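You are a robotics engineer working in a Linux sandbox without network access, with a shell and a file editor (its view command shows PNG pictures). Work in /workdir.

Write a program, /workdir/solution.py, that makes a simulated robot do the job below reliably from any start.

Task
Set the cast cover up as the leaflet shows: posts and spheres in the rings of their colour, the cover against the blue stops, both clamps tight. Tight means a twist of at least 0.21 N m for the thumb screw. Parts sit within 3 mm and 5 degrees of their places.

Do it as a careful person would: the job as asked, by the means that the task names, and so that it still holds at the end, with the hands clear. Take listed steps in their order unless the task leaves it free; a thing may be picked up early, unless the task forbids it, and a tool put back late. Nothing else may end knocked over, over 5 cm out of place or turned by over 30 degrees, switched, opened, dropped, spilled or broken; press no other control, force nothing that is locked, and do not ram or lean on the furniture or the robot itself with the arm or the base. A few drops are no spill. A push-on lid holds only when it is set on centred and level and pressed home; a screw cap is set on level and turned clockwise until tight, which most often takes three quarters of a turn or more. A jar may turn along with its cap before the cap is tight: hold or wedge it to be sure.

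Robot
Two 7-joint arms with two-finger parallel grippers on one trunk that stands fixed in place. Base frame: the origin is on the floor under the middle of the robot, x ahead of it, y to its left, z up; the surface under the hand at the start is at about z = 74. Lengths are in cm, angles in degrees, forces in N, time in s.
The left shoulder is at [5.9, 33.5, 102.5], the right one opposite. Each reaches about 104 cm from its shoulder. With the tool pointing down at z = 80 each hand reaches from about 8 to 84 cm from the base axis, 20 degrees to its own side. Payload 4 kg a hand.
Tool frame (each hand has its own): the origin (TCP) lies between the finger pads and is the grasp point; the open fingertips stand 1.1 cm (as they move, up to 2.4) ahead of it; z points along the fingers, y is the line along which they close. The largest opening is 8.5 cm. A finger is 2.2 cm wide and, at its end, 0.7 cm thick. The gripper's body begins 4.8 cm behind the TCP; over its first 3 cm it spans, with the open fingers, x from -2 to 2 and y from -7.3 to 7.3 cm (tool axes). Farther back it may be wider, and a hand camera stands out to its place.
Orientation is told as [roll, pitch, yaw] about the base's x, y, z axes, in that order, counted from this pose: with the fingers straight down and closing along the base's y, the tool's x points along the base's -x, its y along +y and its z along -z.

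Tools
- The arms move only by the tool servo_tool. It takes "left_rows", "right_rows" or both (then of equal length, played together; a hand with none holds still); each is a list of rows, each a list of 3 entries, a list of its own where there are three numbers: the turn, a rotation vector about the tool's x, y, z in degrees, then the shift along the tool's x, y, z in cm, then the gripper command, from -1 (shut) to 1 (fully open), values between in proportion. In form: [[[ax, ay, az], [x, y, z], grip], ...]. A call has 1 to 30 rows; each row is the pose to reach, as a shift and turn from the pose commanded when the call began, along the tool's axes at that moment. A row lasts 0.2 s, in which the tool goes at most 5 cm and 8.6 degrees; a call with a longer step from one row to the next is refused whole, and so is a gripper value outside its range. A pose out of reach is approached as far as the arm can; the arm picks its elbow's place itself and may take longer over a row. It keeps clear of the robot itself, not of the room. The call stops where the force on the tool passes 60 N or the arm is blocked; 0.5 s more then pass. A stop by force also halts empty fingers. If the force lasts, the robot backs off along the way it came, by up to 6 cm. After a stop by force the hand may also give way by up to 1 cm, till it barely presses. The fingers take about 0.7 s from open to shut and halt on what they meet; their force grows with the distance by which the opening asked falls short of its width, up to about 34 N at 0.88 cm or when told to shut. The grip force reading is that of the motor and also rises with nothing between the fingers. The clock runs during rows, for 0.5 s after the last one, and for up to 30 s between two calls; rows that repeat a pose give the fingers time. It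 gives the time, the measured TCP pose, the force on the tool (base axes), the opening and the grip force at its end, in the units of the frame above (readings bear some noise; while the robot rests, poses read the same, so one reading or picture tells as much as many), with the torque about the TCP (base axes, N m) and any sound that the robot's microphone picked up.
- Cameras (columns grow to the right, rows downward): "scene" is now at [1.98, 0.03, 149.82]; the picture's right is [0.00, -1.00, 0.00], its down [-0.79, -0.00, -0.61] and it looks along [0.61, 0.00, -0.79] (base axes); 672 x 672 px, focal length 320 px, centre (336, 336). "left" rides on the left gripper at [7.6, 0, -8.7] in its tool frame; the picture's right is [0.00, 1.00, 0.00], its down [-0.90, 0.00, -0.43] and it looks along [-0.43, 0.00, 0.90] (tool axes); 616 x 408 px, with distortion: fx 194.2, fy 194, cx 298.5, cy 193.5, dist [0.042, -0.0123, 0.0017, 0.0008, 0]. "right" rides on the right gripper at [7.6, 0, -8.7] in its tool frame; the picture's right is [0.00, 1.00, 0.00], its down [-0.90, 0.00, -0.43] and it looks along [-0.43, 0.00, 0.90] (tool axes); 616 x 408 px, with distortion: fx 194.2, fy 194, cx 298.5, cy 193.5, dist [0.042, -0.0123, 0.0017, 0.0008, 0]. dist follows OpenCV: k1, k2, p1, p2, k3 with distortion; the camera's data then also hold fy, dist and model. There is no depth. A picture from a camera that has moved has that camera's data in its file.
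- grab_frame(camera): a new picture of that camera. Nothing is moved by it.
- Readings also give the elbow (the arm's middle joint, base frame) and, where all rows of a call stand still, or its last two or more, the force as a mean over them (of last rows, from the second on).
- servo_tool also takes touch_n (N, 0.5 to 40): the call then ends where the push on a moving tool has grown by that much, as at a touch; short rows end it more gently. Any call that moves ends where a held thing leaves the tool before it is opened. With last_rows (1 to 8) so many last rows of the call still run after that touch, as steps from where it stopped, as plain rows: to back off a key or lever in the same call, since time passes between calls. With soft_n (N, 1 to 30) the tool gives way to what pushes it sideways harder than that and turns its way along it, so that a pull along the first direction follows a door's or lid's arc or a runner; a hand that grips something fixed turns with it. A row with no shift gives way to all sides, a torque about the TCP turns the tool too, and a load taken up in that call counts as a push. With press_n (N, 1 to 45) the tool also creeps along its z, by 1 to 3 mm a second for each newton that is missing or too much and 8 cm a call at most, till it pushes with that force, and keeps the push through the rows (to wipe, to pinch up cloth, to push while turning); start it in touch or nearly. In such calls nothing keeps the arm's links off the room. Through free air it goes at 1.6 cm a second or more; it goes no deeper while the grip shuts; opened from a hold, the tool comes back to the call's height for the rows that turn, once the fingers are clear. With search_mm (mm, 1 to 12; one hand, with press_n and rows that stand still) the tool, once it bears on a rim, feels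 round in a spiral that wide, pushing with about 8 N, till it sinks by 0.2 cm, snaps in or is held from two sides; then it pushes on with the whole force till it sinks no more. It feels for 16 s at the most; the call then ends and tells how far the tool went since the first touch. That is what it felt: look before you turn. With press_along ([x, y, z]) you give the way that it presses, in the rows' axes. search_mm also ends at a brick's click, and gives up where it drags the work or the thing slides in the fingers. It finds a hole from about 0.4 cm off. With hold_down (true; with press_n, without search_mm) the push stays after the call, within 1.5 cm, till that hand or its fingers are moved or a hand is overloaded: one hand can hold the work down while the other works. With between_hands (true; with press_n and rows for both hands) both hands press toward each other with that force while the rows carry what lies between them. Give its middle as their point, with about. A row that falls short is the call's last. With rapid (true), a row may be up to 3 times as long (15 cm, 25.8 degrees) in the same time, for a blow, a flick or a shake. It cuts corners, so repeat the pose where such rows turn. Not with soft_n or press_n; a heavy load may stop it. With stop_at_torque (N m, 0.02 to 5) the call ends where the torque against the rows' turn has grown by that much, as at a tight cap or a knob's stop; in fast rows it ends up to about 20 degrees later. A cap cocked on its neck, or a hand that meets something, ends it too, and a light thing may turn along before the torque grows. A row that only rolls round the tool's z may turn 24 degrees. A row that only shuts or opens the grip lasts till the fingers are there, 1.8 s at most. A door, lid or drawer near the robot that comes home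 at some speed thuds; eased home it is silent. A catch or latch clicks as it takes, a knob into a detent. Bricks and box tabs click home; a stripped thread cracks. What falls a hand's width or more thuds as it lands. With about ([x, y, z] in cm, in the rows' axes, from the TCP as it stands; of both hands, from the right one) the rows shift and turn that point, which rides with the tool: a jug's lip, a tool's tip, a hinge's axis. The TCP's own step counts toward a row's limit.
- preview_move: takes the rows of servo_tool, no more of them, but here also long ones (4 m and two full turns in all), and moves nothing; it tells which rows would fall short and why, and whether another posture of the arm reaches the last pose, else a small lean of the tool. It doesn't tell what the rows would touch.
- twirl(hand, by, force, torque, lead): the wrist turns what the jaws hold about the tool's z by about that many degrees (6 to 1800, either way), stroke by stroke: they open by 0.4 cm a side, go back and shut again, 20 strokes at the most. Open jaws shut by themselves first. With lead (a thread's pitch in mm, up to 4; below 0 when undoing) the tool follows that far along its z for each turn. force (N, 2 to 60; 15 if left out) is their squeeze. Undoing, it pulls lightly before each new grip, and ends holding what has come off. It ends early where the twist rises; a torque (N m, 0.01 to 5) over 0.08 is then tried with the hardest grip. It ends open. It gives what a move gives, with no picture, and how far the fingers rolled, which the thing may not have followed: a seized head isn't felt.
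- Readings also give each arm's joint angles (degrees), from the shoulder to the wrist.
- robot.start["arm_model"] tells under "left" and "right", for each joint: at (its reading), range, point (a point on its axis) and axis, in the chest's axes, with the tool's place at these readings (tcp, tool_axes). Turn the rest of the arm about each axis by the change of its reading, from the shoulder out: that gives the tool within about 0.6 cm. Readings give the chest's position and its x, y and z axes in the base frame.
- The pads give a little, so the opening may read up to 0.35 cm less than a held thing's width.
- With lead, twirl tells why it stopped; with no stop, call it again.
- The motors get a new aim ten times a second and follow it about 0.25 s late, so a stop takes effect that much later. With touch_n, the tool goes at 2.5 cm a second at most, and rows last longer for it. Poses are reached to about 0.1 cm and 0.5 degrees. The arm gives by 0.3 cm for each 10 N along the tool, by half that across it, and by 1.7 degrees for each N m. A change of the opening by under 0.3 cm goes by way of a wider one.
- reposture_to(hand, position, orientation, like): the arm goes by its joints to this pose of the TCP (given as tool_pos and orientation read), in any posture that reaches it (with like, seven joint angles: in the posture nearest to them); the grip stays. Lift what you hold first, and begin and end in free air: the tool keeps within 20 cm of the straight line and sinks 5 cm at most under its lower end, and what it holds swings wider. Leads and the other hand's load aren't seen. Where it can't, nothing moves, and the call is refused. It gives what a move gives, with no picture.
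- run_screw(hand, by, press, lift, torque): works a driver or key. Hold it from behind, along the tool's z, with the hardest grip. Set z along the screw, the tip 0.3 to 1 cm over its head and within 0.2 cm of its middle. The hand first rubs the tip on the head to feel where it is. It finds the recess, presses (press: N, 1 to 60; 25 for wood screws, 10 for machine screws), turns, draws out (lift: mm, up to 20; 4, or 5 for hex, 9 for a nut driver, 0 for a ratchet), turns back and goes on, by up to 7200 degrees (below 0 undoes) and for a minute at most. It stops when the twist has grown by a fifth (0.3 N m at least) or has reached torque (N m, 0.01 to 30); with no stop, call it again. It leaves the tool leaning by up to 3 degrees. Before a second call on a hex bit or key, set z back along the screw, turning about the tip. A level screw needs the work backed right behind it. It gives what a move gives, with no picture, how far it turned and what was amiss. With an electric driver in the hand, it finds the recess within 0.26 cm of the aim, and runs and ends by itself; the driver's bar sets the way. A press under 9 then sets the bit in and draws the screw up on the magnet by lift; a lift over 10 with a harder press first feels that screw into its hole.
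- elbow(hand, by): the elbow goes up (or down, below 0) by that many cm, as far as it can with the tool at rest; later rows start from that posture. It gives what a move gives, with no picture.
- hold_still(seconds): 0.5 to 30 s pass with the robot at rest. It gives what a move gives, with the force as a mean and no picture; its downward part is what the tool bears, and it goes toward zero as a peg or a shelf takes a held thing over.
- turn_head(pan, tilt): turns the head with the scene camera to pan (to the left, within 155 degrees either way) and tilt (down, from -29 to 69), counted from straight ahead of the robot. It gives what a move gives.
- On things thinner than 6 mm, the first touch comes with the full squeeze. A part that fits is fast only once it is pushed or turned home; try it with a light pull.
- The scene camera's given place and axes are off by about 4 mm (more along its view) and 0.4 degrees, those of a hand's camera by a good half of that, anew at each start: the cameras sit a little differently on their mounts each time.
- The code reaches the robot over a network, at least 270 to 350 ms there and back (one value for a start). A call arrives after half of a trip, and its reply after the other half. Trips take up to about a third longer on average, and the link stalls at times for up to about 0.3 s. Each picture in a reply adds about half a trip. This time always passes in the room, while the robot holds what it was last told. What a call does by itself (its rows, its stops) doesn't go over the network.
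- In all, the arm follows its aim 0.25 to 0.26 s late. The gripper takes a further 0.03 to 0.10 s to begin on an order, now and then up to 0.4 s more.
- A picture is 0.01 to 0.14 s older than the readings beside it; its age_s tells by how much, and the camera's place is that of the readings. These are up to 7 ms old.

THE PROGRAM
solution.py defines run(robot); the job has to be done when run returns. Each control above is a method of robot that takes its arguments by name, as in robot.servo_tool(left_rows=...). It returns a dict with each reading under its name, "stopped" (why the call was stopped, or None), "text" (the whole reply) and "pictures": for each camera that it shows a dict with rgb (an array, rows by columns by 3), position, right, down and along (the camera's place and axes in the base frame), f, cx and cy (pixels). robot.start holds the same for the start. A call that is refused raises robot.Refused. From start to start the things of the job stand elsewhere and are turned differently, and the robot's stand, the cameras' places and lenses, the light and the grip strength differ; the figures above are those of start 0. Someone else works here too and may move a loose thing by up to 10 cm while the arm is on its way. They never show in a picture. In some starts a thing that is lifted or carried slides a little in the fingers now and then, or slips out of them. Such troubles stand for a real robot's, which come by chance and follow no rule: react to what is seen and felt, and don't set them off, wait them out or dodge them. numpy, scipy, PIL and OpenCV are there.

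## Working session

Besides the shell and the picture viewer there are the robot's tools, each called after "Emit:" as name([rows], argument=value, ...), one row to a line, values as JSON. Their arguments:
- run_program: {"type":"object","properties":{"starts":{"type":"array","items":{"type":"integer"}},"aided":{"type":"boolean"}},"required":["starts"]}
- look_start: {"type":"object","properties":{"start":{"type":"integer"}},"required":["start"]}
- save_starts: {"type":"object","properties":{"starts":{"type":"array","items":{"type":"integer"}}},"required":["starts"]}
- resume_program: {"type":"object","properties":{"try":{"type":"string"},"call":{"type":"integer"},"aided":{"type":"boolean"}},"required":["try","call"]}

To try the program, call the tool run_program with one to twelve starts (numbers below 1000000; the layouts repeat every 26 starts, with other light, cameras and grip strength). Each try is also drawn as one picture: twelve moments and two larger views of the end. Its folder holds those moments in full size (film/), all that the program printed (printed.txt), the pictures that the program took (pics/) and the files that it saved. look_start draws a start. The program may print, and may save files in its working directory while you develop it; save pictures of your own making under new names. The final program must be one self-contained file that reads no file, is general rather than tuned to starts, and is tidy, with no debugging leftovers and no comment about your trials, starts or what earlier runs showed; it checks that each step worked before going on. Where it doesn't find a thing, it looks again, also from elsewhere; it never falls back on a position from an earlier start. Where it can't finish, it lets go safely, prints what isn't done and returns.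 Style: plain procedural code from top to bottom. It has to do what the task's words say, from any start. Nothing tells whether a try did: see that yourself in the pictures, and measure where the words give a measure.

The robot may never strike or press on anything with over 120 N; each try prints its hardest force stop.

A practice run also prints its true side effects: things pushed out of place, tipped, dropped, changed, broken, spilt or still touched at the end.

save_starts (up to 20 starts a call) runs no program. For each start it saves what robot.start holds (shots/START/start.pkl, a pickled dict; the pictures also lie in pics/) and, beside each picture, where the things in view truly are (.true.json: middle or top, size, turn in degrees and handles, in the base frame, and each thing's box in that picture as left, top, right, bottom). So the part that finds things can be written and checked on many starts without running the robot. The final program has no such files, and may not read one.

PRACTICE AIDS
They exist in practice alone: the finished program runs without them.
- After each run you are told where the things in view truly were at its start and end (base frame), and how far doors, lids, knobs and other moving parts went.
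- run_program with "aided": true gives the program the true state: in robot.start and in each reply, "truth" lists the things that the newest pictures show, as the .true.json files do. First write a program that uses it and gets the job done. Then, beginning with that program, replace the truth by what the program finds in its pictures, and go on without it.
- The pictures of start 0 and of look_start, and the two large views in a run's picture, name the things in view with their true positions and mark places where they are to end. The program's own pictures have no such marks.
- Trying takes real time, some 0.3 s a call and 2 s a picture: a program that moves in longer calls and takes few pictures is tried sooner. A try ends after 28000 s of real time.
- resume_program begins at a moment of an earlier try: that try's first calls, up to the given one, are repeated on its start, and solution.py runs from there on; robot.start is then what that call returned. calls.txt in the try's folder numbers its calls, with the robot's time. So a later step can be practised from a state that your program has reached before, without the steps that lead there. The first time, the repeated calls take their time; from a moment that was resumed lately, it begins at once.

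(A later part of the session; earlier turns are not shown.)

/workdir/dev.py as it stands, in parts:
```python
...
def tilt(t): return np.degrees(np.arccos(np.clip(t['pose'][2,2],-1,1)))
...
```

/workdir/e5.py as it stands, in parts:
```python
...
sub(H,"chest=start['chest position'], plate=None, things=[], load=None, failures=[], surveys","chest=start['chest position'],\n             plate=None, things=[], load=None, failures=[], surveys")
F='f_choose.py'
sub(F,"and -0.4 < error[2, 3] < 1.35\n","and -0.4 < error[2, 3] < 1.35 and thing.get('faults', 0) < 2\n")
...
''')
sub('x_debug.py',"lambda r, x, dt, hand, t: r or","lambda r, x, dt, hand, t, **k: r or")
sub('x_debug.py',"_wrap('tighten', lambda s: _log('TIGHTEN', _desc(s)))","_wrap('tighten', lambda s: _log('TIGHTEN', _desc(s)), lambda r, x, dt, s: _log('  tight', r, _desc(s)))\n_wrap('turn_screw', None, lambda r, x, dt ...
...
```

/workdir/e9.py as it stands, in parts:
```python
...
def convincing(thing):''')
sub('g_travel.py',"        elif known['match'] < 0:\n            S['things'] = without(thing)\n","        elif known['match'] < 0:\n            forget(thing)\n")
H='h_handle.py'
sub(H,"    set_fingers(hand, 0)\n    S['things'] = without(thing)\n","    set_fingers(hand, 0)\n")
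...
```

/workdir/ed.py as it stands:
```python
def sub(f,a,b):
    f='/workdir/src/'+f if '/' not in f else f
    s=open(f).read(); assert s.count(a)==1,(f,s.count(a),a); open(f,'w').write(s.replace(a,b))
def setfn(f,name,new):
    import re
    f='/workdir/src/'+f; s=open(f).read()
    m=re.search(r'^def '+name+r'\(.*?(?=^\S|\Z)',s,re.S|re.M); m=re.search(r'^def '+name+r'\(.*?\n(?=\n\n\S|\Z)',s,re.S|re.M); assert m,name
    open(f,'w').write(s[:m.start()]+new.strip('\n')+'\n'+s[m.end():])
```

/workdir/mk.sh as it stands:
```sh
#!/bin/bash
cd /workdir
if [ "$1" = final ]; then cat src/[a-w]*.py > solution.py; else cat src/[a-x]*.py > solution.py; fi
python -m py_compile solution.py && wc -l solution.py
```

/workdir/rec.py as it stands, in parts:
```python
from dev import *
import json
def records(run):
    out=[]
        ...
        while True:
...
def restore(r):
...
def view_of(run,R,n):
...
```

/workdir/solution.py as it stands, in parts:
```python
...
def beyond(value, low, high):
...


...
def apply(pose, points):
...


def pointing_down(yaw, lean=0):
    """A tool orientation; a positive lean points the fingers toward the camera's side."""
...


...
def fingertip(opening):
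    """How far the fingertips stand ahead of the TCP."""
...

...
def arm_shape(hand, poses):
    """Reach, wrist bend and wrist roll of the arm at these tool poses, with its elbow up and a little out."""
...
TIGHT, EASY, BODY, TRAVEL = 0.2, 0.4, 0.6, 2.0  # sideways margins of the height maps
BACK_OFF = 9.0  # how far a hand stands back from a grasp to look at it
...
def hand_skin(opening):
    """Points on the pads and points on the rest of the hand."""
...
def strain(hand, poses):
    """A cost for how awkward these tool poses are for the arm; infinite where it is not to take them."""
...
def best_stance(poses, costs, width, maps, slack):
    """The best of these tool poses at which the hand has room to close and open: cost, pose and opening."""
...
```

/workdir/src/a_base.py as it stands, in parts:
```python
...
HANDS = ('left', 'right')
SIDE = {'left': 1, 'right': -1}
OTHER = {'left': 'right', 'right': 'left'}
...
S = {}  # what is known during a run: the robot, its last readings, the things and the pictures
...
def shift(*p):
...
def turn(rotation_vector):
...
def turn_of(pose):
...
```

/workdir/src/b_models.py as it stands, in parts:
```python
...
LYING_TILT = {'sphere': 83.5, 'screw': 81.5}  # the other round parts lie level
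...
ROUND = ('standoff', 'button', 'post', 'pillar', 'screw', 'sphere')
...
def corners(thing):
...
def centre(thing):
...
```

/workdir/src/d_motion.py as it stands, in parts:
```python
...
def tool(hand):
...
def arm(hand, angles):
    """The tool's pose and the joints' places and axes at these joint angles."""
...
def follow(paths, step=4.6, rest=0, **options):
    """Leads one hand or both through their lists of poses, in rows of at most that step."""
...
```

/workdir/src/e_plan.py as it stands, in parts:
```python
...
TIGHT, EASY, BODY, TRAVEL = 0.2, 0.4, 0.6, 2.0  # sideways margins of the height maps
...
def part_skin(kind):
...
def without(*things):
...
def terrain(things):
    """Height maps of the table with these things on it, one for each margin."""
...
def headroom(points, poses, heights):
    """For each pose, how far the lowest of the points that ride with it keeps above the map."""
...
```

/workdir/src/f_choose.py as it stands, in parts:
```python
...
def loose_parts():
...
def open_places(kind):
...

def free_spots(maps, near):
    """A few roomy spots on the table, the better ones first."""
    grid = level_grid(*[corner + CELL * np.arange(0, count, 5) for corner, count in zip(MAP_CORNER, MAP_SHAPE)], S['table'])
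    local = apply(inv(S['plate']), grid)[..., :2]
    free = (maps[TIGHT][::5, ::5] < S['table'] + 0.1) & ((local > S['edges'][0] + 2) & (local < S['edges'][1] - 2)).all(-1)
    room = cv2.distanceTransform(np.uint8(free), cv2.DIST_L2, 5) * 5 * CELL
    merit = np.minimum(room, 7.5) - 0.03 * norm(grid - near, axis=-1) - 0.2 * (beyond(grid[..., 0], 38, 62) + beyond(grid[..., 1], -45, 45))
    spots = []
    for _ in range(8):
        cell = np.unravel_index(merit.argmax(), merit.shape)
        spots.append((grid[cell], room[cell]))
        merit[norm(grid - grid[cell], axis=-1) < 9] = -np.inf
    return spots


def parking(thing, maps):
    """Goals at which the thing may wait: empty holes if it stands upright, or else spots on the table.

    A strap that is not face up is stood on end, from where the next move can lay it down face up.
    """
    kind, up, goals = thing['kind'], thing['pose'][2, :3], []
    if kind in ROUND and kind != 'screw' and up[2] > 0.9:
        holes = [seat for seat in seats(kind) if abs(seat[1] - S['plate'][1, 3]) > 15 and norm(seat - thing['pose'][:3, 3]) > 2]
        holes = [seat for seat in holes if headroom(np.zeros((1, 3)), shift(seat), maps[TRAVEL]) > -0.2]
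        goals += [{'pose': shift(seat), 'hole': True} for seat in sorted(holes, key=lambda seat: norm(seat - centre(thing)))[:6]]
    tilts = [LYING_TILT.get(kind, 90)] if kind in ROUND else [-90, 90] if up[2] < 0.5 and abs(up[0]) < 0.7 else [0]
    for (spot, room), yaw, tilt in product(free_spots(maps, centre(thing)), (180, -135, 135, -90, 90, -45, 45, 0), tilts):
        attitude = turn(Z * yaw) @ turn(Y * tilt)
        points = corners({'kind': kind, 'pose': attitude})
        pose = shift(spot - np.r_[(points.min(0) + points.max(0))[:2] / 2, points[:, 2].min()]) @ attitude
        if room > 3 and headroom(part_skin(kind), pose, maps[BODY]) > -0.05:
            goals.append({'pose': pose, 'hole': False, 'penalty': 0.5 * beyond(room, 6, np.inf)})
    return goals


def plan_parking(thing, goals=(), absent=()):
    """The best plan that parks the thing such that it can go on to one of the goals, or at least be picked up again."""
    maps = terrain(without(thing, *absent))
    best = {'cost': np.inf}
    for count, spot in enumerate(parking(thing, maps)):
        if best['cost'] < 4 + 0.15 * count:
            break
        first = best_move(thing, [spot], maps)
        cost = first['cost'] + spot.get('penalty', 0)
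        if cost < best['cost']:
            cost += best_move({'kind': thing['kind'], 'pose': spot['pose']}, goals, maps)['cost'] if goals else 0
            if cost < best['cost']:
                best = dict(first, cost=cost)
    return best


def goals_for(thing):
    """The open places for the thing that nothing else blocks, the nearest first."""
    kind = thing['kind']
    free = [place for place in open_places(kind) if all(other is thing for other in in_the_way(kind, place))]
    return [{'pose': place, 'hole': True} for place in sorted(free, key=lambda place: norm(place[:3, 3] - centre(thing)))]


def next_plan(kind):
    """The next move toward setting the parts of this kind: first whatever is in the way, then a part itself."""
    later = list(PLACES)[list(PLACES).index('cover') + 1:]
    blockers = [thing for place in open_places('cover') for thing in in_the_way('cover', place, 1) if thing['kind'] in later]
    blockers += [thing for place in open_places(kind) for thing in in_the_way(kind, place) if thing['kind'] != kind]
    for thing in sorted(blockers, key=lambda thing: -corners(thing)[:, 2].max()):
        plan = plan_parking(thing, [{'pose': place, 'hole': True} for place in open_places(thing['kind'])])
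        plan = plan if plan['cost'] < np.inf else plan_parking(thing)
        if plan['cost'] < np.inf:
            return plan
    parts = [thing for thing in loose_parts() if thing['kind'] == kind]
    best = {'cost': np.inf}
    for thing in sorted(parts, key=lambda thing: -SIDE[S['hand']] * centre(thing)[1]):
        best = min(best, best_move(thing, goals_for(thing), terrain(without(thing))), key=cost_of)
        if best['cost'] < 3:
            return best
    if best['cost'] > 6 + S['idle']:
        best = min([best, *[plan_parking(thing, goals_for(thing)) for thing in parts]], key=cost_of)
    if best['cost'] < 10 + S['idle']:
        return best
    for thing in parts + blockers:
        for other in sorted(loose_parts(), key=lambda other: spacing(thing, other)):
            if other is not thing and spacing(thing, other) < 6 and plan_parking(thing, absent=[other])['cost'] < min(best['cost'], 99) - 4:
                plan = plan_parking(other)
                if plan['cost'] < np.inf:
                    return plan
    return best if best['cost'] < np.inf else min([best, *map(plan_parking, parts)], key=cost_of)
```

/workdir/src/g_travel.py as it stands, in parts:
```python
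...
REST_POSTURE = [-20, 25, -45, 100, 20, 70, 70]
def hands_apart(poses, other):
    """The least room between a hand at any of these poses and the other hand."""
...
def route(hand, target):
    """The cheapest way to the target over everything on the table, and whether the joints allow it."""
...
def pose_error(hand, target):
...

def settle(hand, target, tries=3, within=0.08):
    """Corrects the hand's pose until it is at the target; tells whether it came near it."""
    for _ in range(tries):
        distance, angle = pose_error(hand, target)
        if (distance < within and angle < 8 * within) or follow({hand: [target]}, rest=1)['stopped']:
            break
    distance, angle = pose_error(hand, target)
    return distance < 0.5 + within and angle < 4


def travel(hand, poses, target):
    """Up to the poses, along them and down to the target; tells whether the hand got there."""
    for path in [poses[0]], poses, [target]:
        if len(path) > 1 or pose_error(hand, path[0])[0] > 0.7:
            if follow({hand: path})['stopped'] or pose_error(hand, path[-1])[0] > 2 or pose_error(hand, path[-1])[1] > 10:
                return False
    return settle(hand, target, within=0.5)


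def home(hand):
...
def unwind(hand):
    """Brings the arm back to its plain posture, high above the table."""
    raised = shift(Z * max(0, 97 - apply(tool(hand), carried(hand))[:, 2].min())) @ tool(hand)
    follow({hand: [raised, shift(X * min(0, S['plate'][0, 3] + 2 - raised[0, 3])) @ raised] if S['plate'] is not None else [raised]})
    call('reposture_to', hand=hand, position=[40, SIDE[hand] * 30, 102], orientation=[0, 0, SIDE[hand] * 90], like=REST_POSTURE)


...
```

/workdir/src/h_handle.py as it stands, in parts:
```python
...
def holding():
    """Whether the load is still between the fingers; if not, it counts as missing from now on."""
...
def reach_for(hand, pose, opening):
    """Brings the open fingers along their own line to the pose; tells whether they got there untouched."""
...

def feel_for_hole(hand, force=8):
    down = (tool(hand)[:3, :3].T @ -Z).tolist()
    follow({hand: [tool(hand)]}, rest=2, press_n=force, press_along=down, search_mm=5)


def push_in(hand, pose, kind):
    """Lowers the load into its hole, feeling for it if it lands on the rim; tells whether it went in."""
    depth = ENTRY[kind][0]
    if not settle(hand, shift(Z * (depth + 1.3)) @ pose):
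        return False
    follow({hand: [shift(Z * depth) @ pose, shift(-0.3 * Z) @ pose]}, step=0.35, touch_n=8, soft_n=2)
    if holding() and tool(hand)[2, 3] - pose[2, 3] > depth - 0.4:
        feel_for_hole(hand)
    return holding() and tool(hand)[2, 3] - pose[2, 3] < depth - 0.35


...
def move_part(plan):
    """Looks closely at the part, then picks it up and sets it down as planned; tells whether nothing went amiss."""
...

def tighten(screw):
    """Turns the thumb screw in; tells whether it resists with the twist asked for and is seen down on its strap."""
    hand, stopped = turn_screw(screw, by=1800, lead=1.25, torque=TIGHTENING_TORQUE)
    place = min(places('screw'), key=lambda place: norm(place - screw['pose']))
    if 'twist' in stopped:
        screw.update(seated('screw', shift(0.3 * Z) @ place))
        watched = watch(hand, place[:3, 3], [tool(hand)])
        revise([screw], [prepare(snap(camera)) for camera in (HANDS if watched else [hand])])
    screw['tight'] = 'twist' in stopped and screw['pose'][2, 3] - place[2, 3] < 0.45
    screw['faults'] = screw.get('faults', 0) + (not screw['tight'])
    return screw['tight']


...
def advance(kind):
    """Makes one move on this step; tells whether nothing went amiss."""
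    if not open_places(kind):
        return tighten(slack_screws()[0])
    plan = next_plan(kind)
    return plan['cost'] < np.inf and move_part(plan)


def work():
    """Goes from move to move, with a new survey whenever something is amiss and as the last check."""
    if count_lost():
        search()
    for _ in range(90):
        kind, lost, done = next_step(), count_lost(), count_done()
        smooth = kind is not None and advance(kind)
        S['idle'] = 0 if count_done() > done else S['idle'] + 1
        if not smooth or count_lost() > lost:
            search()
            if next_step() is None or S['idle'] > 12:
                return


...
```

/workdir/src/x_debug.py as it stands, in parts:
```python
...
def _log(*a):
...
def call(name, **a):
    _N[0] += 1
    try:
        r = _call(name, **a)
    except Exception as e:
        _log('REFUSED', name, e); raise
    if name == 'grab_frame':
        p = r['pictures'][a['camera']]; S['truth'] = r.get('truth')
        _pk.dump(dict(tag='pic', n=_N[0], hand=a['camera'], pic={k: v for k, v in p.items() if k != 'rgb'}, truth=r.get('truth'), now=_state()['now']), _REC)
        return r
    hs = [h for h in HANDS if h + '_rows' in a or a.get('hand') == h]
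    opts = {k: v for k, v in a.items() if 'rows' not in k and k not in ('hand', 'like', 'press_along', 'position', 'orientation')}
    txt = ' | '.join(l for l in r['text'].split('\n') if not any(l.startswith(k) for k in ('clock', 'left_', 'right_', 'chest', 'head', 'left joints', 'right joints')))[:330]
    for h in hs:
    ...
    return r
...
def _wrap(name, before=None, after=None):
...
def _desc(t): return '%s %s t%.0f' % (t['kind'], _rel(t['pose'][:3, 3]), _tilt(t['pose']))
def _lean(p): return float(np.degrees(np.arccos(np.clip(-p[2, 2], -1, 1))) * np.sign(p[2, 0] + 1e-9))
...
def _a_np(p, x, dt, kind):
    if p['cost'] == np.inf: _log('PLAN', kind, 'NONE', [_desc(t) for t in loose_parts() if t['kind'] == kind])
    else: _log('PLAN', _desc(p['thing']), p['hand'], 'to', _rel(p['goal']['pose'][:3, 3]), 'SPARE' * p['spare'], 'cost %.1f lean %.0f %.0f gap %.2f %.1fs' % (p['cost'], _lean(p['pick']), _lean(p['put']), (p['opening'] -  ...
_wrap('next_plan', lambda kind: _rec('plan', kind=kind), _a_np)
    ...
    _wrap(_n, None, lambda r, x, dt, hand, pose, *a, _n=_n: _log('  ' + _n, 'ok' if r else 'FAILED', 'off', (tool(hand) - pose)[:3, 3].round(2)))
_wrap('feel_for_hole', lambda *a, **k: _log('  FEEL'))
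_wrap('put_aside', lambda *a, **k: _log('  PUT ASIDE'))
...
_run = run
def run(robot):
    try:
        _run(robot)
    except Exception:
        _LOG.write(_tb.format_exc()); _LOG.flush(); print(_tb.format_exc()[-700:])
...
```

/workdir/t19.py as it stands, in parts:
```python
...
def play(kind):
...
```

```bash
cd /workdir; export OMP_NUM_THREADS=1; grep -h ' repos' runs/014_start7/log.txt | cut -c1-150 | head -4; cat > p.py <<'EOF'
from ed import *
setfn('g_travel.py','go','''
def blocked(hand, poses):
    """Whether these poses take the hand too near to the other one."""
    other = tool(OTHER[hand])
    return hands_apart(poses, other) < min(3, hands_apart(tool(hand), other) - 0.5)


def go(hand, target, first=True):
    """Takes the hand to the target; tells whether it got there. With first, the other hand makes way for it."""
    other, loaded = OTHER[hand], holding()
    if np.less(pose_error(hand, target), (0.5, 3)).all():
        return True
    for again in False, True:
        poses, allowed = route(hand, target)
        if again or not allowed:
            unwind(hand)
            poses, _ = route(hand, target)
        if first and (again or blocked(hand, [*poses, target])) and not go(other, home(other), first=False):
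            go(hand, home(hand), first=False)
            go(other, home(other), first=False)
            poses, _ = route(hand, target)
        if blocked(hand, [*poses, target]):
            break
        if travel(hand, poses, target):
            return True
        if loaded and not holding():
            return False
    S['failures'].append((hand, target))
    return False


def reposture(hand, angles):
    """Takes the arm to these joint angles; tells whether it got there."""
    pose = arm(hand, angles)[0] @ turn(Y * 180)
    orientation = Rotation.from_matrix(pose[:3, :3]).as_euler('xyz', degrees=True)
    reply = call('reposture_to', hand=hand, position=pose[:3, 3].tolist(), orientation=orientation.tolist(), like=angles.tolist())
    return not reply['stopped']
''')
sub('g_travel.py',"""    call('reposture_to', hand=hand, position=[40, SIDE[hand] * 30, 102], orientation=[0, 0, SIDE[hand] * 90], like=REST_POSTURE)
""","""    if not reposture(hand, REST_POSTURE):
        for wrist in np.linspace(S['now'][hand + '_joint angles'][4:], REST_POSTURE[4:], 5):
            reposture(hand, np.r_[REST_POSTURE[:4], wrist])
""")
sub('g_travel.py','''"""Brings the arm back to its plain posture, high above the table."""''','''"""Brings the arm back to its plain posture, high above the table; a wrist that is bent backward gets there in steps."""''')
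sub('g_travel.py',"""def settle(hand""",'''def touching(hand):
    return norm(S['now'][hand + '_wrist_force']) > 12


def settle(hand''')
sub('g_travel.py',"if (distance < within and angle < 8 * within) or follow(","if (distance < within and angle < 8 * within) or touching(hand) or follow(")
sub('g_travel.py',"return distance < 0.5 + within and angle < 4","return distance < 0.5 + within and angle < 4 and not touching(hand)")
sub('g_travel.py',"if follow({hand: path})['stopped'] or pose_error(hand, path[-1])[0] > 2 or pose_error(hand, path[-1])[1] > 10:","if follow({hand: path})['stopped'] or touching(hand) or np.greater(pose_error(hand, path[-1]), (2, 10)).any():")
sub('f_choose.py','''def parking(thing, maps):
    """Goals at which the thing may wait: empty holes if it stands upright, or else spots on the table.
''','''def parking(thing, maps, as_is):
    """Goals at which the thing may wait: empty holes if it stands upright, or else spots on the table, lying or as it is.
''')
sub('f_choose.py','''        attitude = turn(Z * yaw) @ turn(Y * tilt)
''','''        attitude = turn(Z * yaw) @ turn(turn_of(thing['pose']) if as_is else Y * tilt)
''')
sub('f_choose.py',"if room > 3 and headroom(part_skin(kind), pose, maps[BODY]) > -0.05:","if room > 3 and headroom(part_skin(kind), pose, maps[BODY]) > -0.05 and norm(spot - centre(thing)) > 8 * as_is:")
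sub('f_choose.py',"def plan_parking(thing, goals=(), absent=()):","def plan_parking(thing, goals=(), absent=(), as_is=False):")
sub('f_choose.py',"enumerate(parking(thing, maps))","enumerate(parking(thing, maps, as_is))")
sub('f_choose.py',"""    return best if best['cost'] < np.inf else min([best, *map(plan_parking, parts)], key=cost_of)""","""    for as_is, thing in product((False, True), blockers + parts):
        best = best if best['cost'] < np.inf else plan_parking(thing, as_is=as_is)
    return best""")
sub('h_handle.py',"S['idle'] > 12","S['idle'] > 16")
sub('x_debug.py',"    if name == 'grab_frame':","    if r['stopped'] == 'refused': _log('REFUSED', name, r['text'][:200]); return r\n    if name == 'grab_frame':")
EOF
python p.py; cat > t20.py <<'EOF'
from rec import *
R=records('014_start2'); restore([r for r in R if r['tag']=='plan'][0])
for h in HANDS:
  for J in ([-20, 25, -45, 100, 20, 70, 70],[-12, 10, -35, 105, 8, 66, 60]):
    p,pts,_=arm(h,np.array(J,float)); print(h,p[:3,3],Rotation.from_matrix((p@turn(Y*180))[:3,:3]).as_euler('xyz',degrees=True),pts[5])
EOF
python t20.py; grep -h 'F \[' runs/014_start7/log.txt | awk '$1>272 && $1<285' | cut -c1-130
```

```text
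  2    6.0     . repos l 0  [ 40.    30.02 102.01] w8.55 F [0 0 0] Tz0.01 J [-34  10 -45 103   8  69  77]  
  4   11.8     . repos r 0  [ 40.03 -29.99 101.96] w8.51 F [0 0 0] Tz0.00 J [-35  11 -47 103   8  70  76]  
585 1409.1     . repos r 0  [ -7.01 -21.03  26.35] w8.52 F [0 0 1] Tz-0.01 J [-33  10 -44 103   8  70  77]  
587 1415.7     . repos l 0  [-6.98 38.94 26.28] w8.49 F [0 0 1] Tz-0.01 J [-34  10 -45 103   8  69  76]  
left [42.77 26.55 96.08] [ 6.31 -2.7  78.38] [ 45.81  24.47 126.81]
left [ 39.44  22.81 100.79] [-1.6  -0.98 94.28] [ 38.62  22.24 131.73]
right [ 42.76 -26.58  96.08] [ -6.31  -2.71 -78.38] [ 45.81 -24.48 126.81]
right [ 39.42 -22.83 100.79] [  1.59  -0.98 -94.27] [ 38.61 -22.26 131.73]
273  496.4     . servo l 10 {'touch_n': 12} [18.97 35.38  6.66] w5.84 F [0 0 0] Tz0.05 J [ 24  56  39  69 -34  67 -48]  
274  497.8     . servo l 2  [19.17 35.5   6.84] w5.84 F [0 0 0] Tz0.01 J [ 24  56  39  68 -34  68 -49]  
275  500.5     . servo l 9 {'touch_n': 6} [19.15 35.48  2.82] w5.84 F [0 0 0] Tz0.01 J [ 24  59  38  70 -37  63 -47]  
276  502.5     . servo l 1  [19.13 35.48  2.84] w4.20 F [0 0 1] Tz-0.02 J [ 24  59  38  70 -37  63 -47]  
277  504.6     . servo l 6 {'touch_n': 22} [19.14 35.46  5.35] w4.20 F [ 0 -1 -3] Tz0.03 J [ 24  57  39  69 -35  65 -48]  
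278  506.3     . servo l 2  [19.09 35.48 10.43] w4.20 F [ 0  0 -3] Tz0.01 J [ 24  53  40  66 -33  71 -49]  
279  511.4     . servo l 21  [ 4.21  7.85 11.08] w4.20 F [ 0  1 -5] Tz0.00 J [38 44  1 75  0 61 66]  
280  513.5     . servo l 6  [-0.01  0.02 12.69] w4.20 F [ 0  0 -4] Tz-0.01 J [ 40  46 -11  68   9  67  98]  
281  516.2     . servo r 4  [  5.39 -17.47   9.46] w3.84 F [ 0 -1 -1] Tz0.00 J [-44  70 -53  80  -2  70 113]  
284  519.3     . servo l 2  [-0.38 -0.46 10.73] w4.20 F [-1  0 -4] Tz-0.03 J [ 40  48 -12  69   9  64  98]  
```

```bash
cd /workdir; export OMP_NUM_THREADS=1; sed -i 's/^REST_POSTURE = .*/REST_POSTURE = np.array([-34.0, 10, -45, 103, 8, 69, 77])/' src/g_travel.py; cat > t21.py <<'EOF'
from rec import *
from t19 import play, lean
seed=int(sys.argv[1]); rng=np.random.default_rng(seed)
if seed==0:
    R=records('014_start2'); r=[r for r in R if r['tag']=='plan' and r['n']>=300][0]; restore(r); play('button')
bases=[]
for run in '014_start7','014_start14','013_start0','013_start6':
    bases+=[r for r in records(run) if r['tag']=='plan']
for it in range(int(sys.argv[2])):
    kind=rng.choice(['button']*4+['standoff','post','pillar','strap','strap','screw','sphere'])
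    c=[r for r in bases if r['kind']==kind]; restore(c[rng.integers(len(c))]); S['failures']=[]
    mine=[t for t in loose_parts() if t['kind']==kind]
    if not mine: continue
    t=mine[0]
    for o in mine[1:]: o['pose']=open_places(kind)[0]
    maps=terrain(without(t))
    while True:
        att=turn(Y*rng.choice([LYING_TILT.get(kind,90)]*2+[180]*(kind in('button','standoff','post','screw')))) if kind in ROUND else turn(X*rng.choice([0,90,180]))
        att=turn(Z*rng.uniform(0,360))@att; P=corners({'kind':kind,'pose':att})
        xy=S['plate'][:2,3]+rng.uniform((-18,-50),(24,50)); pose=shift(*xy,S['table']-P[:,2].min())@att
        if headroom(part_skin(kind),pose,maps[TIGHT])>-0.05 and (headroom(part_skin(kind),pose,maps[TRAVEL])<-0.3 or rng.random()<0.15): break
    t['pose']=pose; log=[]; t0=time.time(); tl=tilt(t)
    for n in range(7):
        if not open_places(kind): break
        p=next_plan(kind); S['idle']=n
        if p['cost']==np.inf: log.append('NONE'); break
        log.append('%s%s%.0f'%(p['thing']['kind'][:3] if p['thing'] is not t else '',p['hand'][0],p['cost'])); p['thing']['pose']=p['goal']['pose']
    print(it,kind,'t%.0f'%tl,'plate x %.0f'%S['plate'][0,3],(xy-S['plate'][:2,3]).round(),log,'%.0fs'%(time.time()-t0),'FAIL'*bool(open_places(kind)),flush=True)
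EOF
(timeout 500 python t21.py 0 60 > v/mc0.txt 2>&1 &) ; timeout 500 python t21.py 1 60 > v/mc1.txt 2>&1; sleep 2; cat v/mc0.txt v/mc1.txt
```

```text
  NONE
0 screw t82 plate x 57 [-17.  31.] ['l2'] 0s 
1 button t180 plate x 52 [13.  4.] ['r12', 'l5'] 8s 
2 pillar t90 plate x 57 [11. 15.] ['l4', 'l4'] 4s 
3 sphere t84 plate x 57 [ 2. 39.] ['l1'] 0s 
4 post t180 plate x 47 [-2. 39.] ['l6', 'l3'] 11s 
5 pillar t90 plate x 47 [ 22. -13.] ['r7', 'r3'] 11s 
6 strap t90 plate x 52 [-17.  22.] ['l7', 'l4'] 2s 
7 button t180 plate x 52 [ -9. -38.] ['r12', 'l6'] 7s 
8 strap t0 plate x 42 [ 15. -19.] ['r3'] 0s 
9 sphere t84 plate x 42 [ 20. -37.] ['r2'] 0s 
10 pillar t90 plate x 47 [ 10. -18.] ['scrl2', 'r5', 'r3'] 5s 
11 button t90 plate x 52 [10. 41.] ['l7', 'l6'] 4s 
12 pillar t90 plate x 57 [ -2. -43.] ['r4', 'r3'] 3s 
13 pillar t90 plate x 42 [-16.  21.] ['r4'] 1s 
14 strap t90 plate x 52 [ 20. -16.] ['r4', 'r2'] 2s 
15 button t90 plate x 42 [ 16. -10.] ['r9', 'l5'] 11s 
16 button t90 plate x 52 [-12. -30.] ['pilr0', 'r10', 'r6'] 23s 
17 screw t82 plate x 47 [ 18. -23.] ['r4'] 0s 
18 strap t90 plate x 52 [15.  9.] ['r5', 'r2'] 3s 
19 pillar t90 plate x 42 [  7. -38.] ['r3'] 1s 
20 sphere t84 plate x 52 [-3. 42.] ['l6'] 0s 
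21 sphere t84 plate x 52 [ 22. -47.] ['r2'] 0s 
22 sphere t84 plate x 42 [14. -6.] ['l3'] 1s 
23 strap t90 plate x 42 [22. 30.] ['l9', 'r3'] 1s 
24 strap t0 plate x 47 [14. 35.] ['l1'] 0s 
25 sphere t84 plate x 47 [15. -4.] ['r5', 'l1'] 3s 
26 post t90 plate x 57 [ 21. -26.] ['r5', 'r3'] 3s 
27 button t90 plate x 42 [ 23. -14.] ['NONE'] 14s FAIL
28 standoff t90 plate x 47 [-10.  19.] ['l4'] 0s 
29 post t180 plate x 57 [ -2. -17.] ['r8', 'r3'] 9s 
30 sphere t84 plate x 57 [-16.  31.] ['l3', 'l3'] 0s 
31 button t180 plate x 47 [ 3. 34.] ['NONE'] 10s FAIL
32 pillar t90 plate x 47 [-10.  39.] ['scrl2', 'l7', 'l4'] 7s 
33 strap t180 plate x 57 [ 4. 39.] ['l4', 'l3', 'l4', 'l1'] 3s 
34 screw t82 plate x 52 [  7. -47.] ['r3'] 0s 
35 button t180 plate x 52 [ 3. 17.] ['l11', 'r5'] 4s 
36 strap t90 plate x 57 [ 7. 35.] ['l7', 'l2'] 0s 
37 strap t90 plate x 42 [ -7. -43.] ['r9', 'r3'] 2s 
38 button t90 plate x 42 [-15.  42.] ['l7'] 2s 
39 strap t90 plate x 47 [-13. -20.] ['r3', 'r1'] 0s 
40 strap t180 plate x 52 [-7. 44.] ['l6', 'l3'] 0s 
41 standoff t90 plate x 52 [21. 30.] ['l4', 'l3'] 1s 
42 button t180 plate x 42 [-12. -13.] ['l12', 'r5'] 4s 
43 screw t82 plate x 42 [ 22. -19.] ['r1'] 0s 
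44 screw t180 plate x 57 [ 14. -48.] ['r4', 'r1'] 1s 
45 strap t90 plate x 42 [-15.  10.] ['r8', 'r3'] 1s 
46 strap t90 plate x 47 [11. 27.] ['l5', 'r1'] 1s 
47 screw t82 plate x 52 [11. 41.] ['l3', 'l2'] 1s 
48 button t90 plate x 52 [ 22. -47.] ['r7', 'r6'] 3s 
49 button t90 plate x 52 [ 15. -12.] ['r6', 'r6'] 2s 
50 post t180 plate x 57 [ 9. 25.] ['l6', 'l3'] 7s 
51 button t90 plate x 47 [ 8. 44.] ['l6', 'l6'] 1s 
52 sphere t84 plate x 52 [ 23. -42.] ['r4', 'r1'] 0s 
53 button t180 plate x 52 [-18.  28.] ['l6', 'l6', 'l6'] 5s 
54 button t90 plate x 42 [-17. -26.] ['pilr1', 'r10', 'l5'] 6s 
55 strap t0 plate x 57 [ 14. -15.] ['r3'] 0s 
56 sphere t84 plate x 52 [-15.  -4.] ['l6', 'l1'] 2s 
57 strap t90 plate x 52 [-16.  13.] ['l4', 'l5', 'l2'] 4s 
58 strap t90 plate x 52 [-13.  -4.] ['l6', 'l3'] 1s 
59 button t180 plate x 52 [-12.  47.] ['l11', 'r5'] 5s 
0 post t90 plate x 52 [12.  4.] ['r5', 'l3'] 5s 
1 sphere t84 plate x 57 [-16.   3.] ['r2'] 0s 
2 screw t82 plate x 52 [  7. -48.] ['r3'] 0s 
3 screw t82 plate x 52 [ 24. -26.] ['r4', 'r2'] 2s 
4 button t90 plate x 42 [14. 20.] ['l6', 'l5'] 3s 
5 button t90 plate x 47 [ 13. -13.] ['r6', 'r5'] 3s 
6 pillar t90 plate x 47 [ 22. -30.] ['r4'] 1s 
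7 button t90 plate x 47 [  3. -36.] ['sphr0', 'sphr0', 'r12', 'r6'] 21s 
8 sphere t84 plate x 52 [ -3. -41.] ['r4', 'r1'] 2s 
9 button t90 plate x 57 [ 0. 19.] ['l10', 'l6'] 7s 
10 button t90 plate x 42 [ 19. -18.] ['r6', 'r6'] 4s 
11 pillar t90 plate x 57 [20. 17.] ['l8', 'l3'] 12s 
12 post t180 plate x 57 [-18. -13.] ['r6', 'r3'] 12s 
13 button t90 plate x 52 [-16. -43.] ['r7'] 0s 
14 post t90 plate x 42 [21. 16.] ['l4', 'l4'] 4s 
15 standoff t90 plate x 47 [-3. 44.] ['l7', 'l5'] 11s 
16 pillar t90 plate x 57 [-14. -11.] ['r5', 'r4'] 7s 
17 screw t82 plate x 52 [ 19. -29.] ['r3'] 0s 
18 button t180 plate x 52 [ 19. -36.] ['r4', 'r11', 'r6'] 29s 
19 strap t0 plate x 47 [-1. 19.] ['NONE'] 4s FAIL
20 pillar t90 plate x 47 [23. 49.] ['scrl2', 'l4', 'l4'] 3s 
21 button t90 plate x 52 [ 6. 29.] ['l10', 'r6'] 7s 
22 strap t90 plate x 47 [ 19. -12.] ['r4', 'r1'] 1s 
23 sphere t84 plate x 52 [12. -2.] ['r7', 'l1'] 6s 
24 sphere t84 plate x 52 [  3. -46.] ['r2'] 0s 
25 sphere t84 plate x 52 [12. 36.] ['l2'] 0s 
26 button t90 plate x 57 [-14. -18.] ['r6', 'r6'] 3s 
27 sphere t84 plate x 57 [ 15. -18.] ['r3', 'r2'] 1s 
28 button t90 plate x 42 [19. 37.] ['l6', 'l6'] 2s 
29 button t180 plate x 57 [ -4. -39.] ['sphr0', 'sphr0', 'r11', 'r6'] 16s 
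30 strap t0 plate x 57 [ 8. 25.] ['l2'] 0s 
31 pillar t90 plate x 57 [ 19. -23.] ['r7', 'r3'] 4s 
32 sphere t84 plate x 47 [ 20. -48.] ['r4', 'r2'] 0s 
33 button t90 plate x 52 [-15.  34.] ['l15', 'l6', 'l6'] 7s 
34 screw t82 plate x 57 [ 13. -16.] ['r4', 'r2'] 1s 
35 button t90 plate x 47 [16. 11.] ['l6', 'l6'] 2s 
36 button t180 plate x 42 [10. 16.] ['strl1', 'strl1', 'strl1', 'l11', 'r5'] 26s 
37 strap t0 plate x 47 [13. 35.] ['l1'] 0s 
38 button t90 plate x 57 [ 18. -35.] ['NONE'] 11s FAIL
39 standoff t90 plate x 57 [-16.  27.] ['l6', 'l3'] 2s 
40 pillar t90 plate x 47 [ 8. 18.] ['r5'] 0s 
41 button t90 plate x 42 [ 10. -39.] ['r9', 'r6'] 4s 
42 pillar t90 plate x 52 [14. 14.] ['l5', 'l3'] 3s 
43 sphere t84 plate x 57 [21. 28.] ['l2'] 0s 
44 sphere t84 plate x 42 [ 6. 44.] ['l3'] 0s 
45 button t180 plate x 47 [ 5. 47.] ['posl0', 'l11', 'l6'] 9s 
46 strap t90 plate x 52 [12. -1.] ['l6', 'l3'] 1s 
47 post t90 plate x 52 [-1. 40.] ['l5', 'l3'] 2s 
48 sphere t84 plate x 42 [-2. 39.] ['l6', 'l2'] 2s 
49 button t90 plate x 42 [16. 16.] ['r6'] 0s 
50 button t90 plate x 52 [-12. -13.] ['r10', 'r5'] 8s 
51 button t90 plate x 52 [12. 50.] ['l9', 'l6'] 5s 
52 sphere t84 plate x 52 [ 6. 29.] ['l8'] 0s 
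53 screw t82 plate x 47 [ 21. -30.] ['r2'] 0s 
54 button t90 plate x 47 [13.  3.] ['scrr0', 'strl2', 'l7', 'l6'] 19s 
55 strap t180 plate x 47 [-12. -40.] ['r8', 'l2'] 1s 
56 button t90 plate x 57 [ 22. -26.] ['strr3', 'r10', 'r5'] 12s 
57 pillar t90 plate x 47 [  9. -18.] ['scrl2', 'r4', 'l3'] 3s 
58 sphere t84 plate x 42 [-15.   2.] ['l6'] 0s 
59 strap t90 plate x 47 [ 18. -39.] ['r4', 'r1'] 0s 
```

```bash
cd /workdir; export OMP_NUM_THREADS=1; cat > p.py <<'EOF'
from ed import *
sub('f_choose.py','''def goals_for(thing):''','''def plan_drag(thing):
    """The best way to slide a hemmed-in part toward the open, pressed under the shut fingertips."""
    maps, points = terrain(without(thing)), apply(thing['pose'], part_skin(thing['kind']))
    top = points[points[:, 2] > points[:, 2].max() - 0.1].mean(0)
    ways = [apply(turn(Z * heading), 2.5 * X) for heading in range(0, 360, 20)]
    attitudes = np.array([pointing_down(yaw, lean) @ shift(np.sign(lean), 0, -fingertip(0))
                          for yaw in range(0, 360, 15) for lean in range(-40, 41, 20)])
    best = {'cost': np.inf}
    for hand, way in product(HANDS, ways):
        on_table = not beyond(apply(inv(S['plate']), top + way)[:2], S['edges'][0] + 2, S['edges'][1] - 2).any()
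        if on_table and headroom(points, np.array([shift(way / 2), shift(way)]), maps[TIGHT]).min() > -0.2:
            crowding = np.mean(headroom(points, np.array([shift(way + other) for other in ways]), maps[TIGHT]) < -0.2)
            poses = shift(top + 0.1 * way) @ attitudes
            free = headroom(np.vstack(hand_skin(0)), shift(way) @ poses, maps[EASY]) > 0.2
            cost, pose, _ = best_stance(poses, np.where(free, strain(hand, poses), np.inf), 0, maps, 0)
            if cost + 20 * crowding < best['cost']:
                best = {'cost': cost + 20 * crowding, 'hand': hand, 'thing': thing, 'pick': pose, 'way': way}
    return best


def goals_for(thing):''')
sub('f_choose.py',"""        best = best if best['cost'] < np.inf else plan_parking(thing, as_is=as_is)
    return best""","""        best = best if best['cost'] < np.inf else plan_parking(thing, as_is=as_is)
    return best if best['cost'] < np.inf else min([best, *map(plan_drag, blockers + parts)], key=cost_of)""")
sub('h_handle.py','''def feel_for_hole(hand, force=8):
    down = (tool(hand)[:3, :3].T @ -Z).tolist()
    follow({hand: [tool(hand)]}, rest=2, press_n=force, press_along=down, search_mm=5)
''','''def press_down(hand, force, way=0 * X, **options):
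    follow({hand: [shift(way) @ tool(hand)]}, step=0.25, rest=2, press_n=force, press_along=(-tool(hand)[2, :3]).tolist(), **options)
''')
sub('h_handle.py',"feel_for_hole(hand)","press_down(hand, 8, search_mm=5)")
sub('h_handle.py','''def tighten(screw):''','''def drag(plan):
    """Presses the shut fingertips on the part and slides it; it counts as missing until it is seen again."""
    hand = plan['hand']
    if reach_for(hand, shift(0.4 * Z) @ plan['pick'], 0):
        press_down(hand, 6)
        press_down(hand, 6, plan['way'])
        follow({hand: [tool(hand) @ shift(-BACK_OFF * Z)]})
    S['failures'].append((hand, plan['pick']))
    S['things'] = without(plan['thing'])


def tighten(screw):''')
sub('h_handle.py',"""    return plan['cost'] < np.inf and move_part(plan)""","""    if 'way' in plan:
        drag(plan)
    return 'goal' in plan and move_part(plan)""")
sub('x_debug.py',"_wrap('feel_for_hole', lambda *a, **k: _log('  FEEL'))","_wrap('press_down', lambda *a, **k: _log('  FEEL' if k else '  PRESS'))")
sub('x_debug.py',"    else: _log('PLAN', _desc","    elif 'way' in p: _log('PLAN DRAG', _desc(p['thing']), p['hand'], p['way'], 'cost %.1f lean %.0f %.1fs' % (p['cost'], _lean(p['pick']), dt))\n    else: _log('PLAN', _desc")
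sub('x_debug.py',"        _run(robot)\n","""        if '_STATE' in globals():
            S.clear(); S.update(_pk.loads(_STATE)); S.update(robot=robot); _N[0] = _N0; call('hold_still', seconds=0.5); _resumed()
        else:
            _run(robot)
""")
EOF
python p.py; grep -n "def plan_parking" -A18 src/f_choose.py | grep -n "best = " ; cat > res.py <<'EOF'
# usage: res.py run n [code] : builds solution.py that goes on from the plan record at call n
from rec import *
import subprocess,zlib,base64
run,n=sys.argv[1],int(sys.argv[2]); r=[r for r in records(run) if r['tag']=='plan' and r['n']==n][0]
subprocess.run('./mk.sh',shell=True)
code=sys.argv[3] if len(sys.argv)>3 else 'work()'
open('solution.py','a').write('\nimport zlib, base64\n_N0 = %d\n_STATE = zlib.decompress(base64.b64decode(%r))\ndef _resumed():\n%s\n'%(n,base64.b64encode(zlib.compress(pickle.dumps(r['S']))),'\n'.join('    '+l for l in code.split('\n'))))
EOF
cat > t20.py <<'EOF'
from rec import *
from t19 import lean
R=records('014_start2'); r=[r for r in R if r['tag']=='plan' and r['n']>=300][0]; restore(r); t0=time.time(); p=next_plan('button')
print(time.time()-t0,p['cost'],p['hand'],p['way'],lean(p['pick']),np.round(arm_shape(p['hand'],p['pick'])),p['pick'][:3,:3])
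t=p['thing']; t['pose']=shift(p['way'])@t['pose']
from t19 import play
import t19; t19.S.update(S); play('button')
EOF
python t20.py; grep -c . runs/014_start2/calls.txt; sed -n '298,302p' runs/014_start2/calls.txt
```

```text
4:81-    best = {'cost': np.inf}
13:90-                best = dict(first, cost=cost)
13.17704439163208 4.705854057080874 left [-1.92  1.61  0.  ] -20.00000000000001 [ 36.  48. -34.] [[ 0.94 -0.   -0.34]
 [-0.   -1.    0.  ]
 [-0.34  0.   -0.94]]
  button    t180 left  cost 11.7 lean -30  60 gap 0.90 [ 40.  58. -25.] [ 59.  57. 130.] [-0.26 -1.17 -1.62]  3.8 s False [17.  8. -1.] [-1.  0.  0.]
  button    t 90 right cost 6.0 lean  50 -40 gap 0.90 [  62.   37. -106.] [ 45.  49. -53.] [-1.79  0.    2.13]  3.3 s True [4. 4. 2.] [0. 0. 1.]
705
298 557.6 s servo_tool
299 557.9 s grab_frame
300 558.5 s grab_frame
301 567.2 s servo_tool
302 573.1 s reposture_to
```

```bash
cd /workdir; export OMP_NUM_THREADS=1; cat > p.py <<'EOF'
from ed import *
sub('f_choose.py','''def free_spots(''','''def on_table(points):
    """Whether each point is safely inside the table's edges."""
    return ~beyond(apply(inv(S['plate']), points)[..., :2], S['edges'][0] + 2, S['edges'][1] - 2).any(-1)


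def free_spots(''')
sub('f_choose.py','''    local = apply(inv(S['plate']), grid)[..., :2]
    free = (maps[TIGHT][::5, ::5] < S['table'] + 0.1) & ((local > S['edges'][0] + 2) & (local < S['edges'][1] - 2)).all(-1)
''','''    free = (maps[TIGHT][::5, ::5] < S['table'] + 0.1) & on_table(grid)
''')
sub('f_choose.py','''        on_table = not beyond(apply(inv(S['plate']), top + way)[:2], S['edges'][0] + 2, S['edges'][1] - 2).any()
        if on_table and headroom(points, np.array([shift(way / 2), shift(way)]), maps[TIGHT]).min() > -0.2:
            crowding = np.mean(headroom(points, np.array([shift(way + other) for other in ways]), maps[TIGHT]) < -0.2)
''','''        if on_table(top + way) and headroom(points, np.array([shift(way / 2), shift(way)]), maps[TIGHT]).min() > -0.2:
            around = headroom(points, np.array([shift(way + other) for other in ways]), maps[TIGHT])
            crowding = np.mean(around < -0.2) + np.mean(~on_table(top + way + ways))
''')
EOF
python p.py; python t20.py; python res.py 014_start2 300
```

```text
13.879444599151611 14.687442151368202 left [-0.43  2.46  0.  ] -20.00000000000001 [ 36.  48. -34.] [[ 0.94 -0.   -0.34]
 [-0.   -1.    0.  ]
 [-0.34  0.   -0.94]]
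  button    t180 left  cost 3.6 lean -30 -30 gap 0.40 [ 40.  59. -23.] [ 61.  70. -56.] [-0.04 -0.19 -1.77]  7.9 s False [ 9. 43. -0.] [ 0.  0. -1.]
  button    t180 left  cost 11.1 lean  60 -30 gap 0.90 [ 60.  70. 133.] [56. 76. 22.] [ 1.16 -1.07 -1.05]  6.1 s False [ 2. 49. -1.] [-1.  0.  0.]
  button    t 90 left  cost 6.1 lean   0   0 gap 0.90 [48. 44. 40.] [61. 60. 41.] [-1.89  0.    0.45]  2.2 s False [18. 43. -1.] [-1.  0.  0.]
  button    t 90 left  cost 6.0 lean  60 -30 gap 0.90 [ 54.  44. 139.] [37. 44. 53.] [-1.7   0.    2.22]  0.2 s True [4. 4. 2.] [0. 0. 1.]
2005 solution.py
```

Emit:
resume_program(try="014_start2", call=300, aided=true)

```text
start 2: the program ran to its end; ended at 2700 s after 927 calls; force stops 0; side effects: none; picture: runs/016_start2/film.png
truly, at the start (base frame, cm): standoff middle [52.5, 21.8, 75.9], turned -23.0 degrees; rest button middle [29.4, 45.3, 75.0], turned 129.0 degrees; standoff middle [31.1, 21.3, 75.9], turned -174.0 degrees; rest button middle [56.8, 46.1, 75.0], turned 58.0 degrees; standoff middle [39.0, 18.0, 76.2], turned 12.0 degrees; rest button middle [43.1, -2.0, 75.7], turned 77.0 degrees; stop post middle [48.1, 45.6, 77.1], turned 169.0 degrees; stop post middle [42.0, 49.1, 77.1], turned 97.0 degrees; stop post middle [44.3, 27.4, 77.8], turned -94.0 degrees; datum sphere middle [30.2, -16.4, 77.3], turned 146.0 degrees; datum sphere middle [37.0, -30.2, 78.0], turned -89.0 degrees; datum sphere middle [49.5, -17.7, 77.3], turned 168.0 degrees; datum sphere middle [42.2, -30.1, 78.0], turned -89.0 degrees; cast gearbox cover middle [61.5, 35.4, 75.7], turned 179.0 degrees; heel pillar middle [31.4, 17.0, 77.3], turned 29.0 degrees; clamp strap middle [67.6, -23.2, 75.6], turned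 16.0 degrees
truly, at the end (base frame, cm): stop post middle [55.0, 10.0, 77.4], turned -30.0 degrees; stop post middle [43.0, 14.0, 77.5], turned -15.0 degrees; stop post middle [55.0, 2.0, 77.4], turned -95.0 degrees; datum sphere middle [39.0, -6.0, 77.6], turned -65.0 degrees; datum sphere middle [55.0, -6.0, 77.6], turned -89.0 degrees; datum sphere middle [55.0, 18.0, 77.6], turned 107.0 degrees; datum sphere middle [39.0, 18.0, 77.6], turned -104.0 degrees; cast gearbox cover middle [47.8, 6.3, 81.0], turned -90.0 degrees; heel pillar middle [47.0, 18.0, 77.6], turned -116.0 degrees; clamp strap middle [47.0, 14.2, 80.6], turned 90.0 degrees; heel pillar middle [47.0, -6.0, 77.6], turned -137.0 degrees; clamp strap middle [47.0, -2.3, 80.6], turned -89.0 degrees; thumb screw middle [47.0, -2.0, 79.0], turned -59.0 degrees; thumb screw middle [47.0, 14.0, 79.0], turned -51.0 degrees; sphere holder middle [39.5, -25.0, 75.0], turned -89.0 degrees; standoff holder middle [39.5, 33.0, 75.0], turned -95.0 degrees
```

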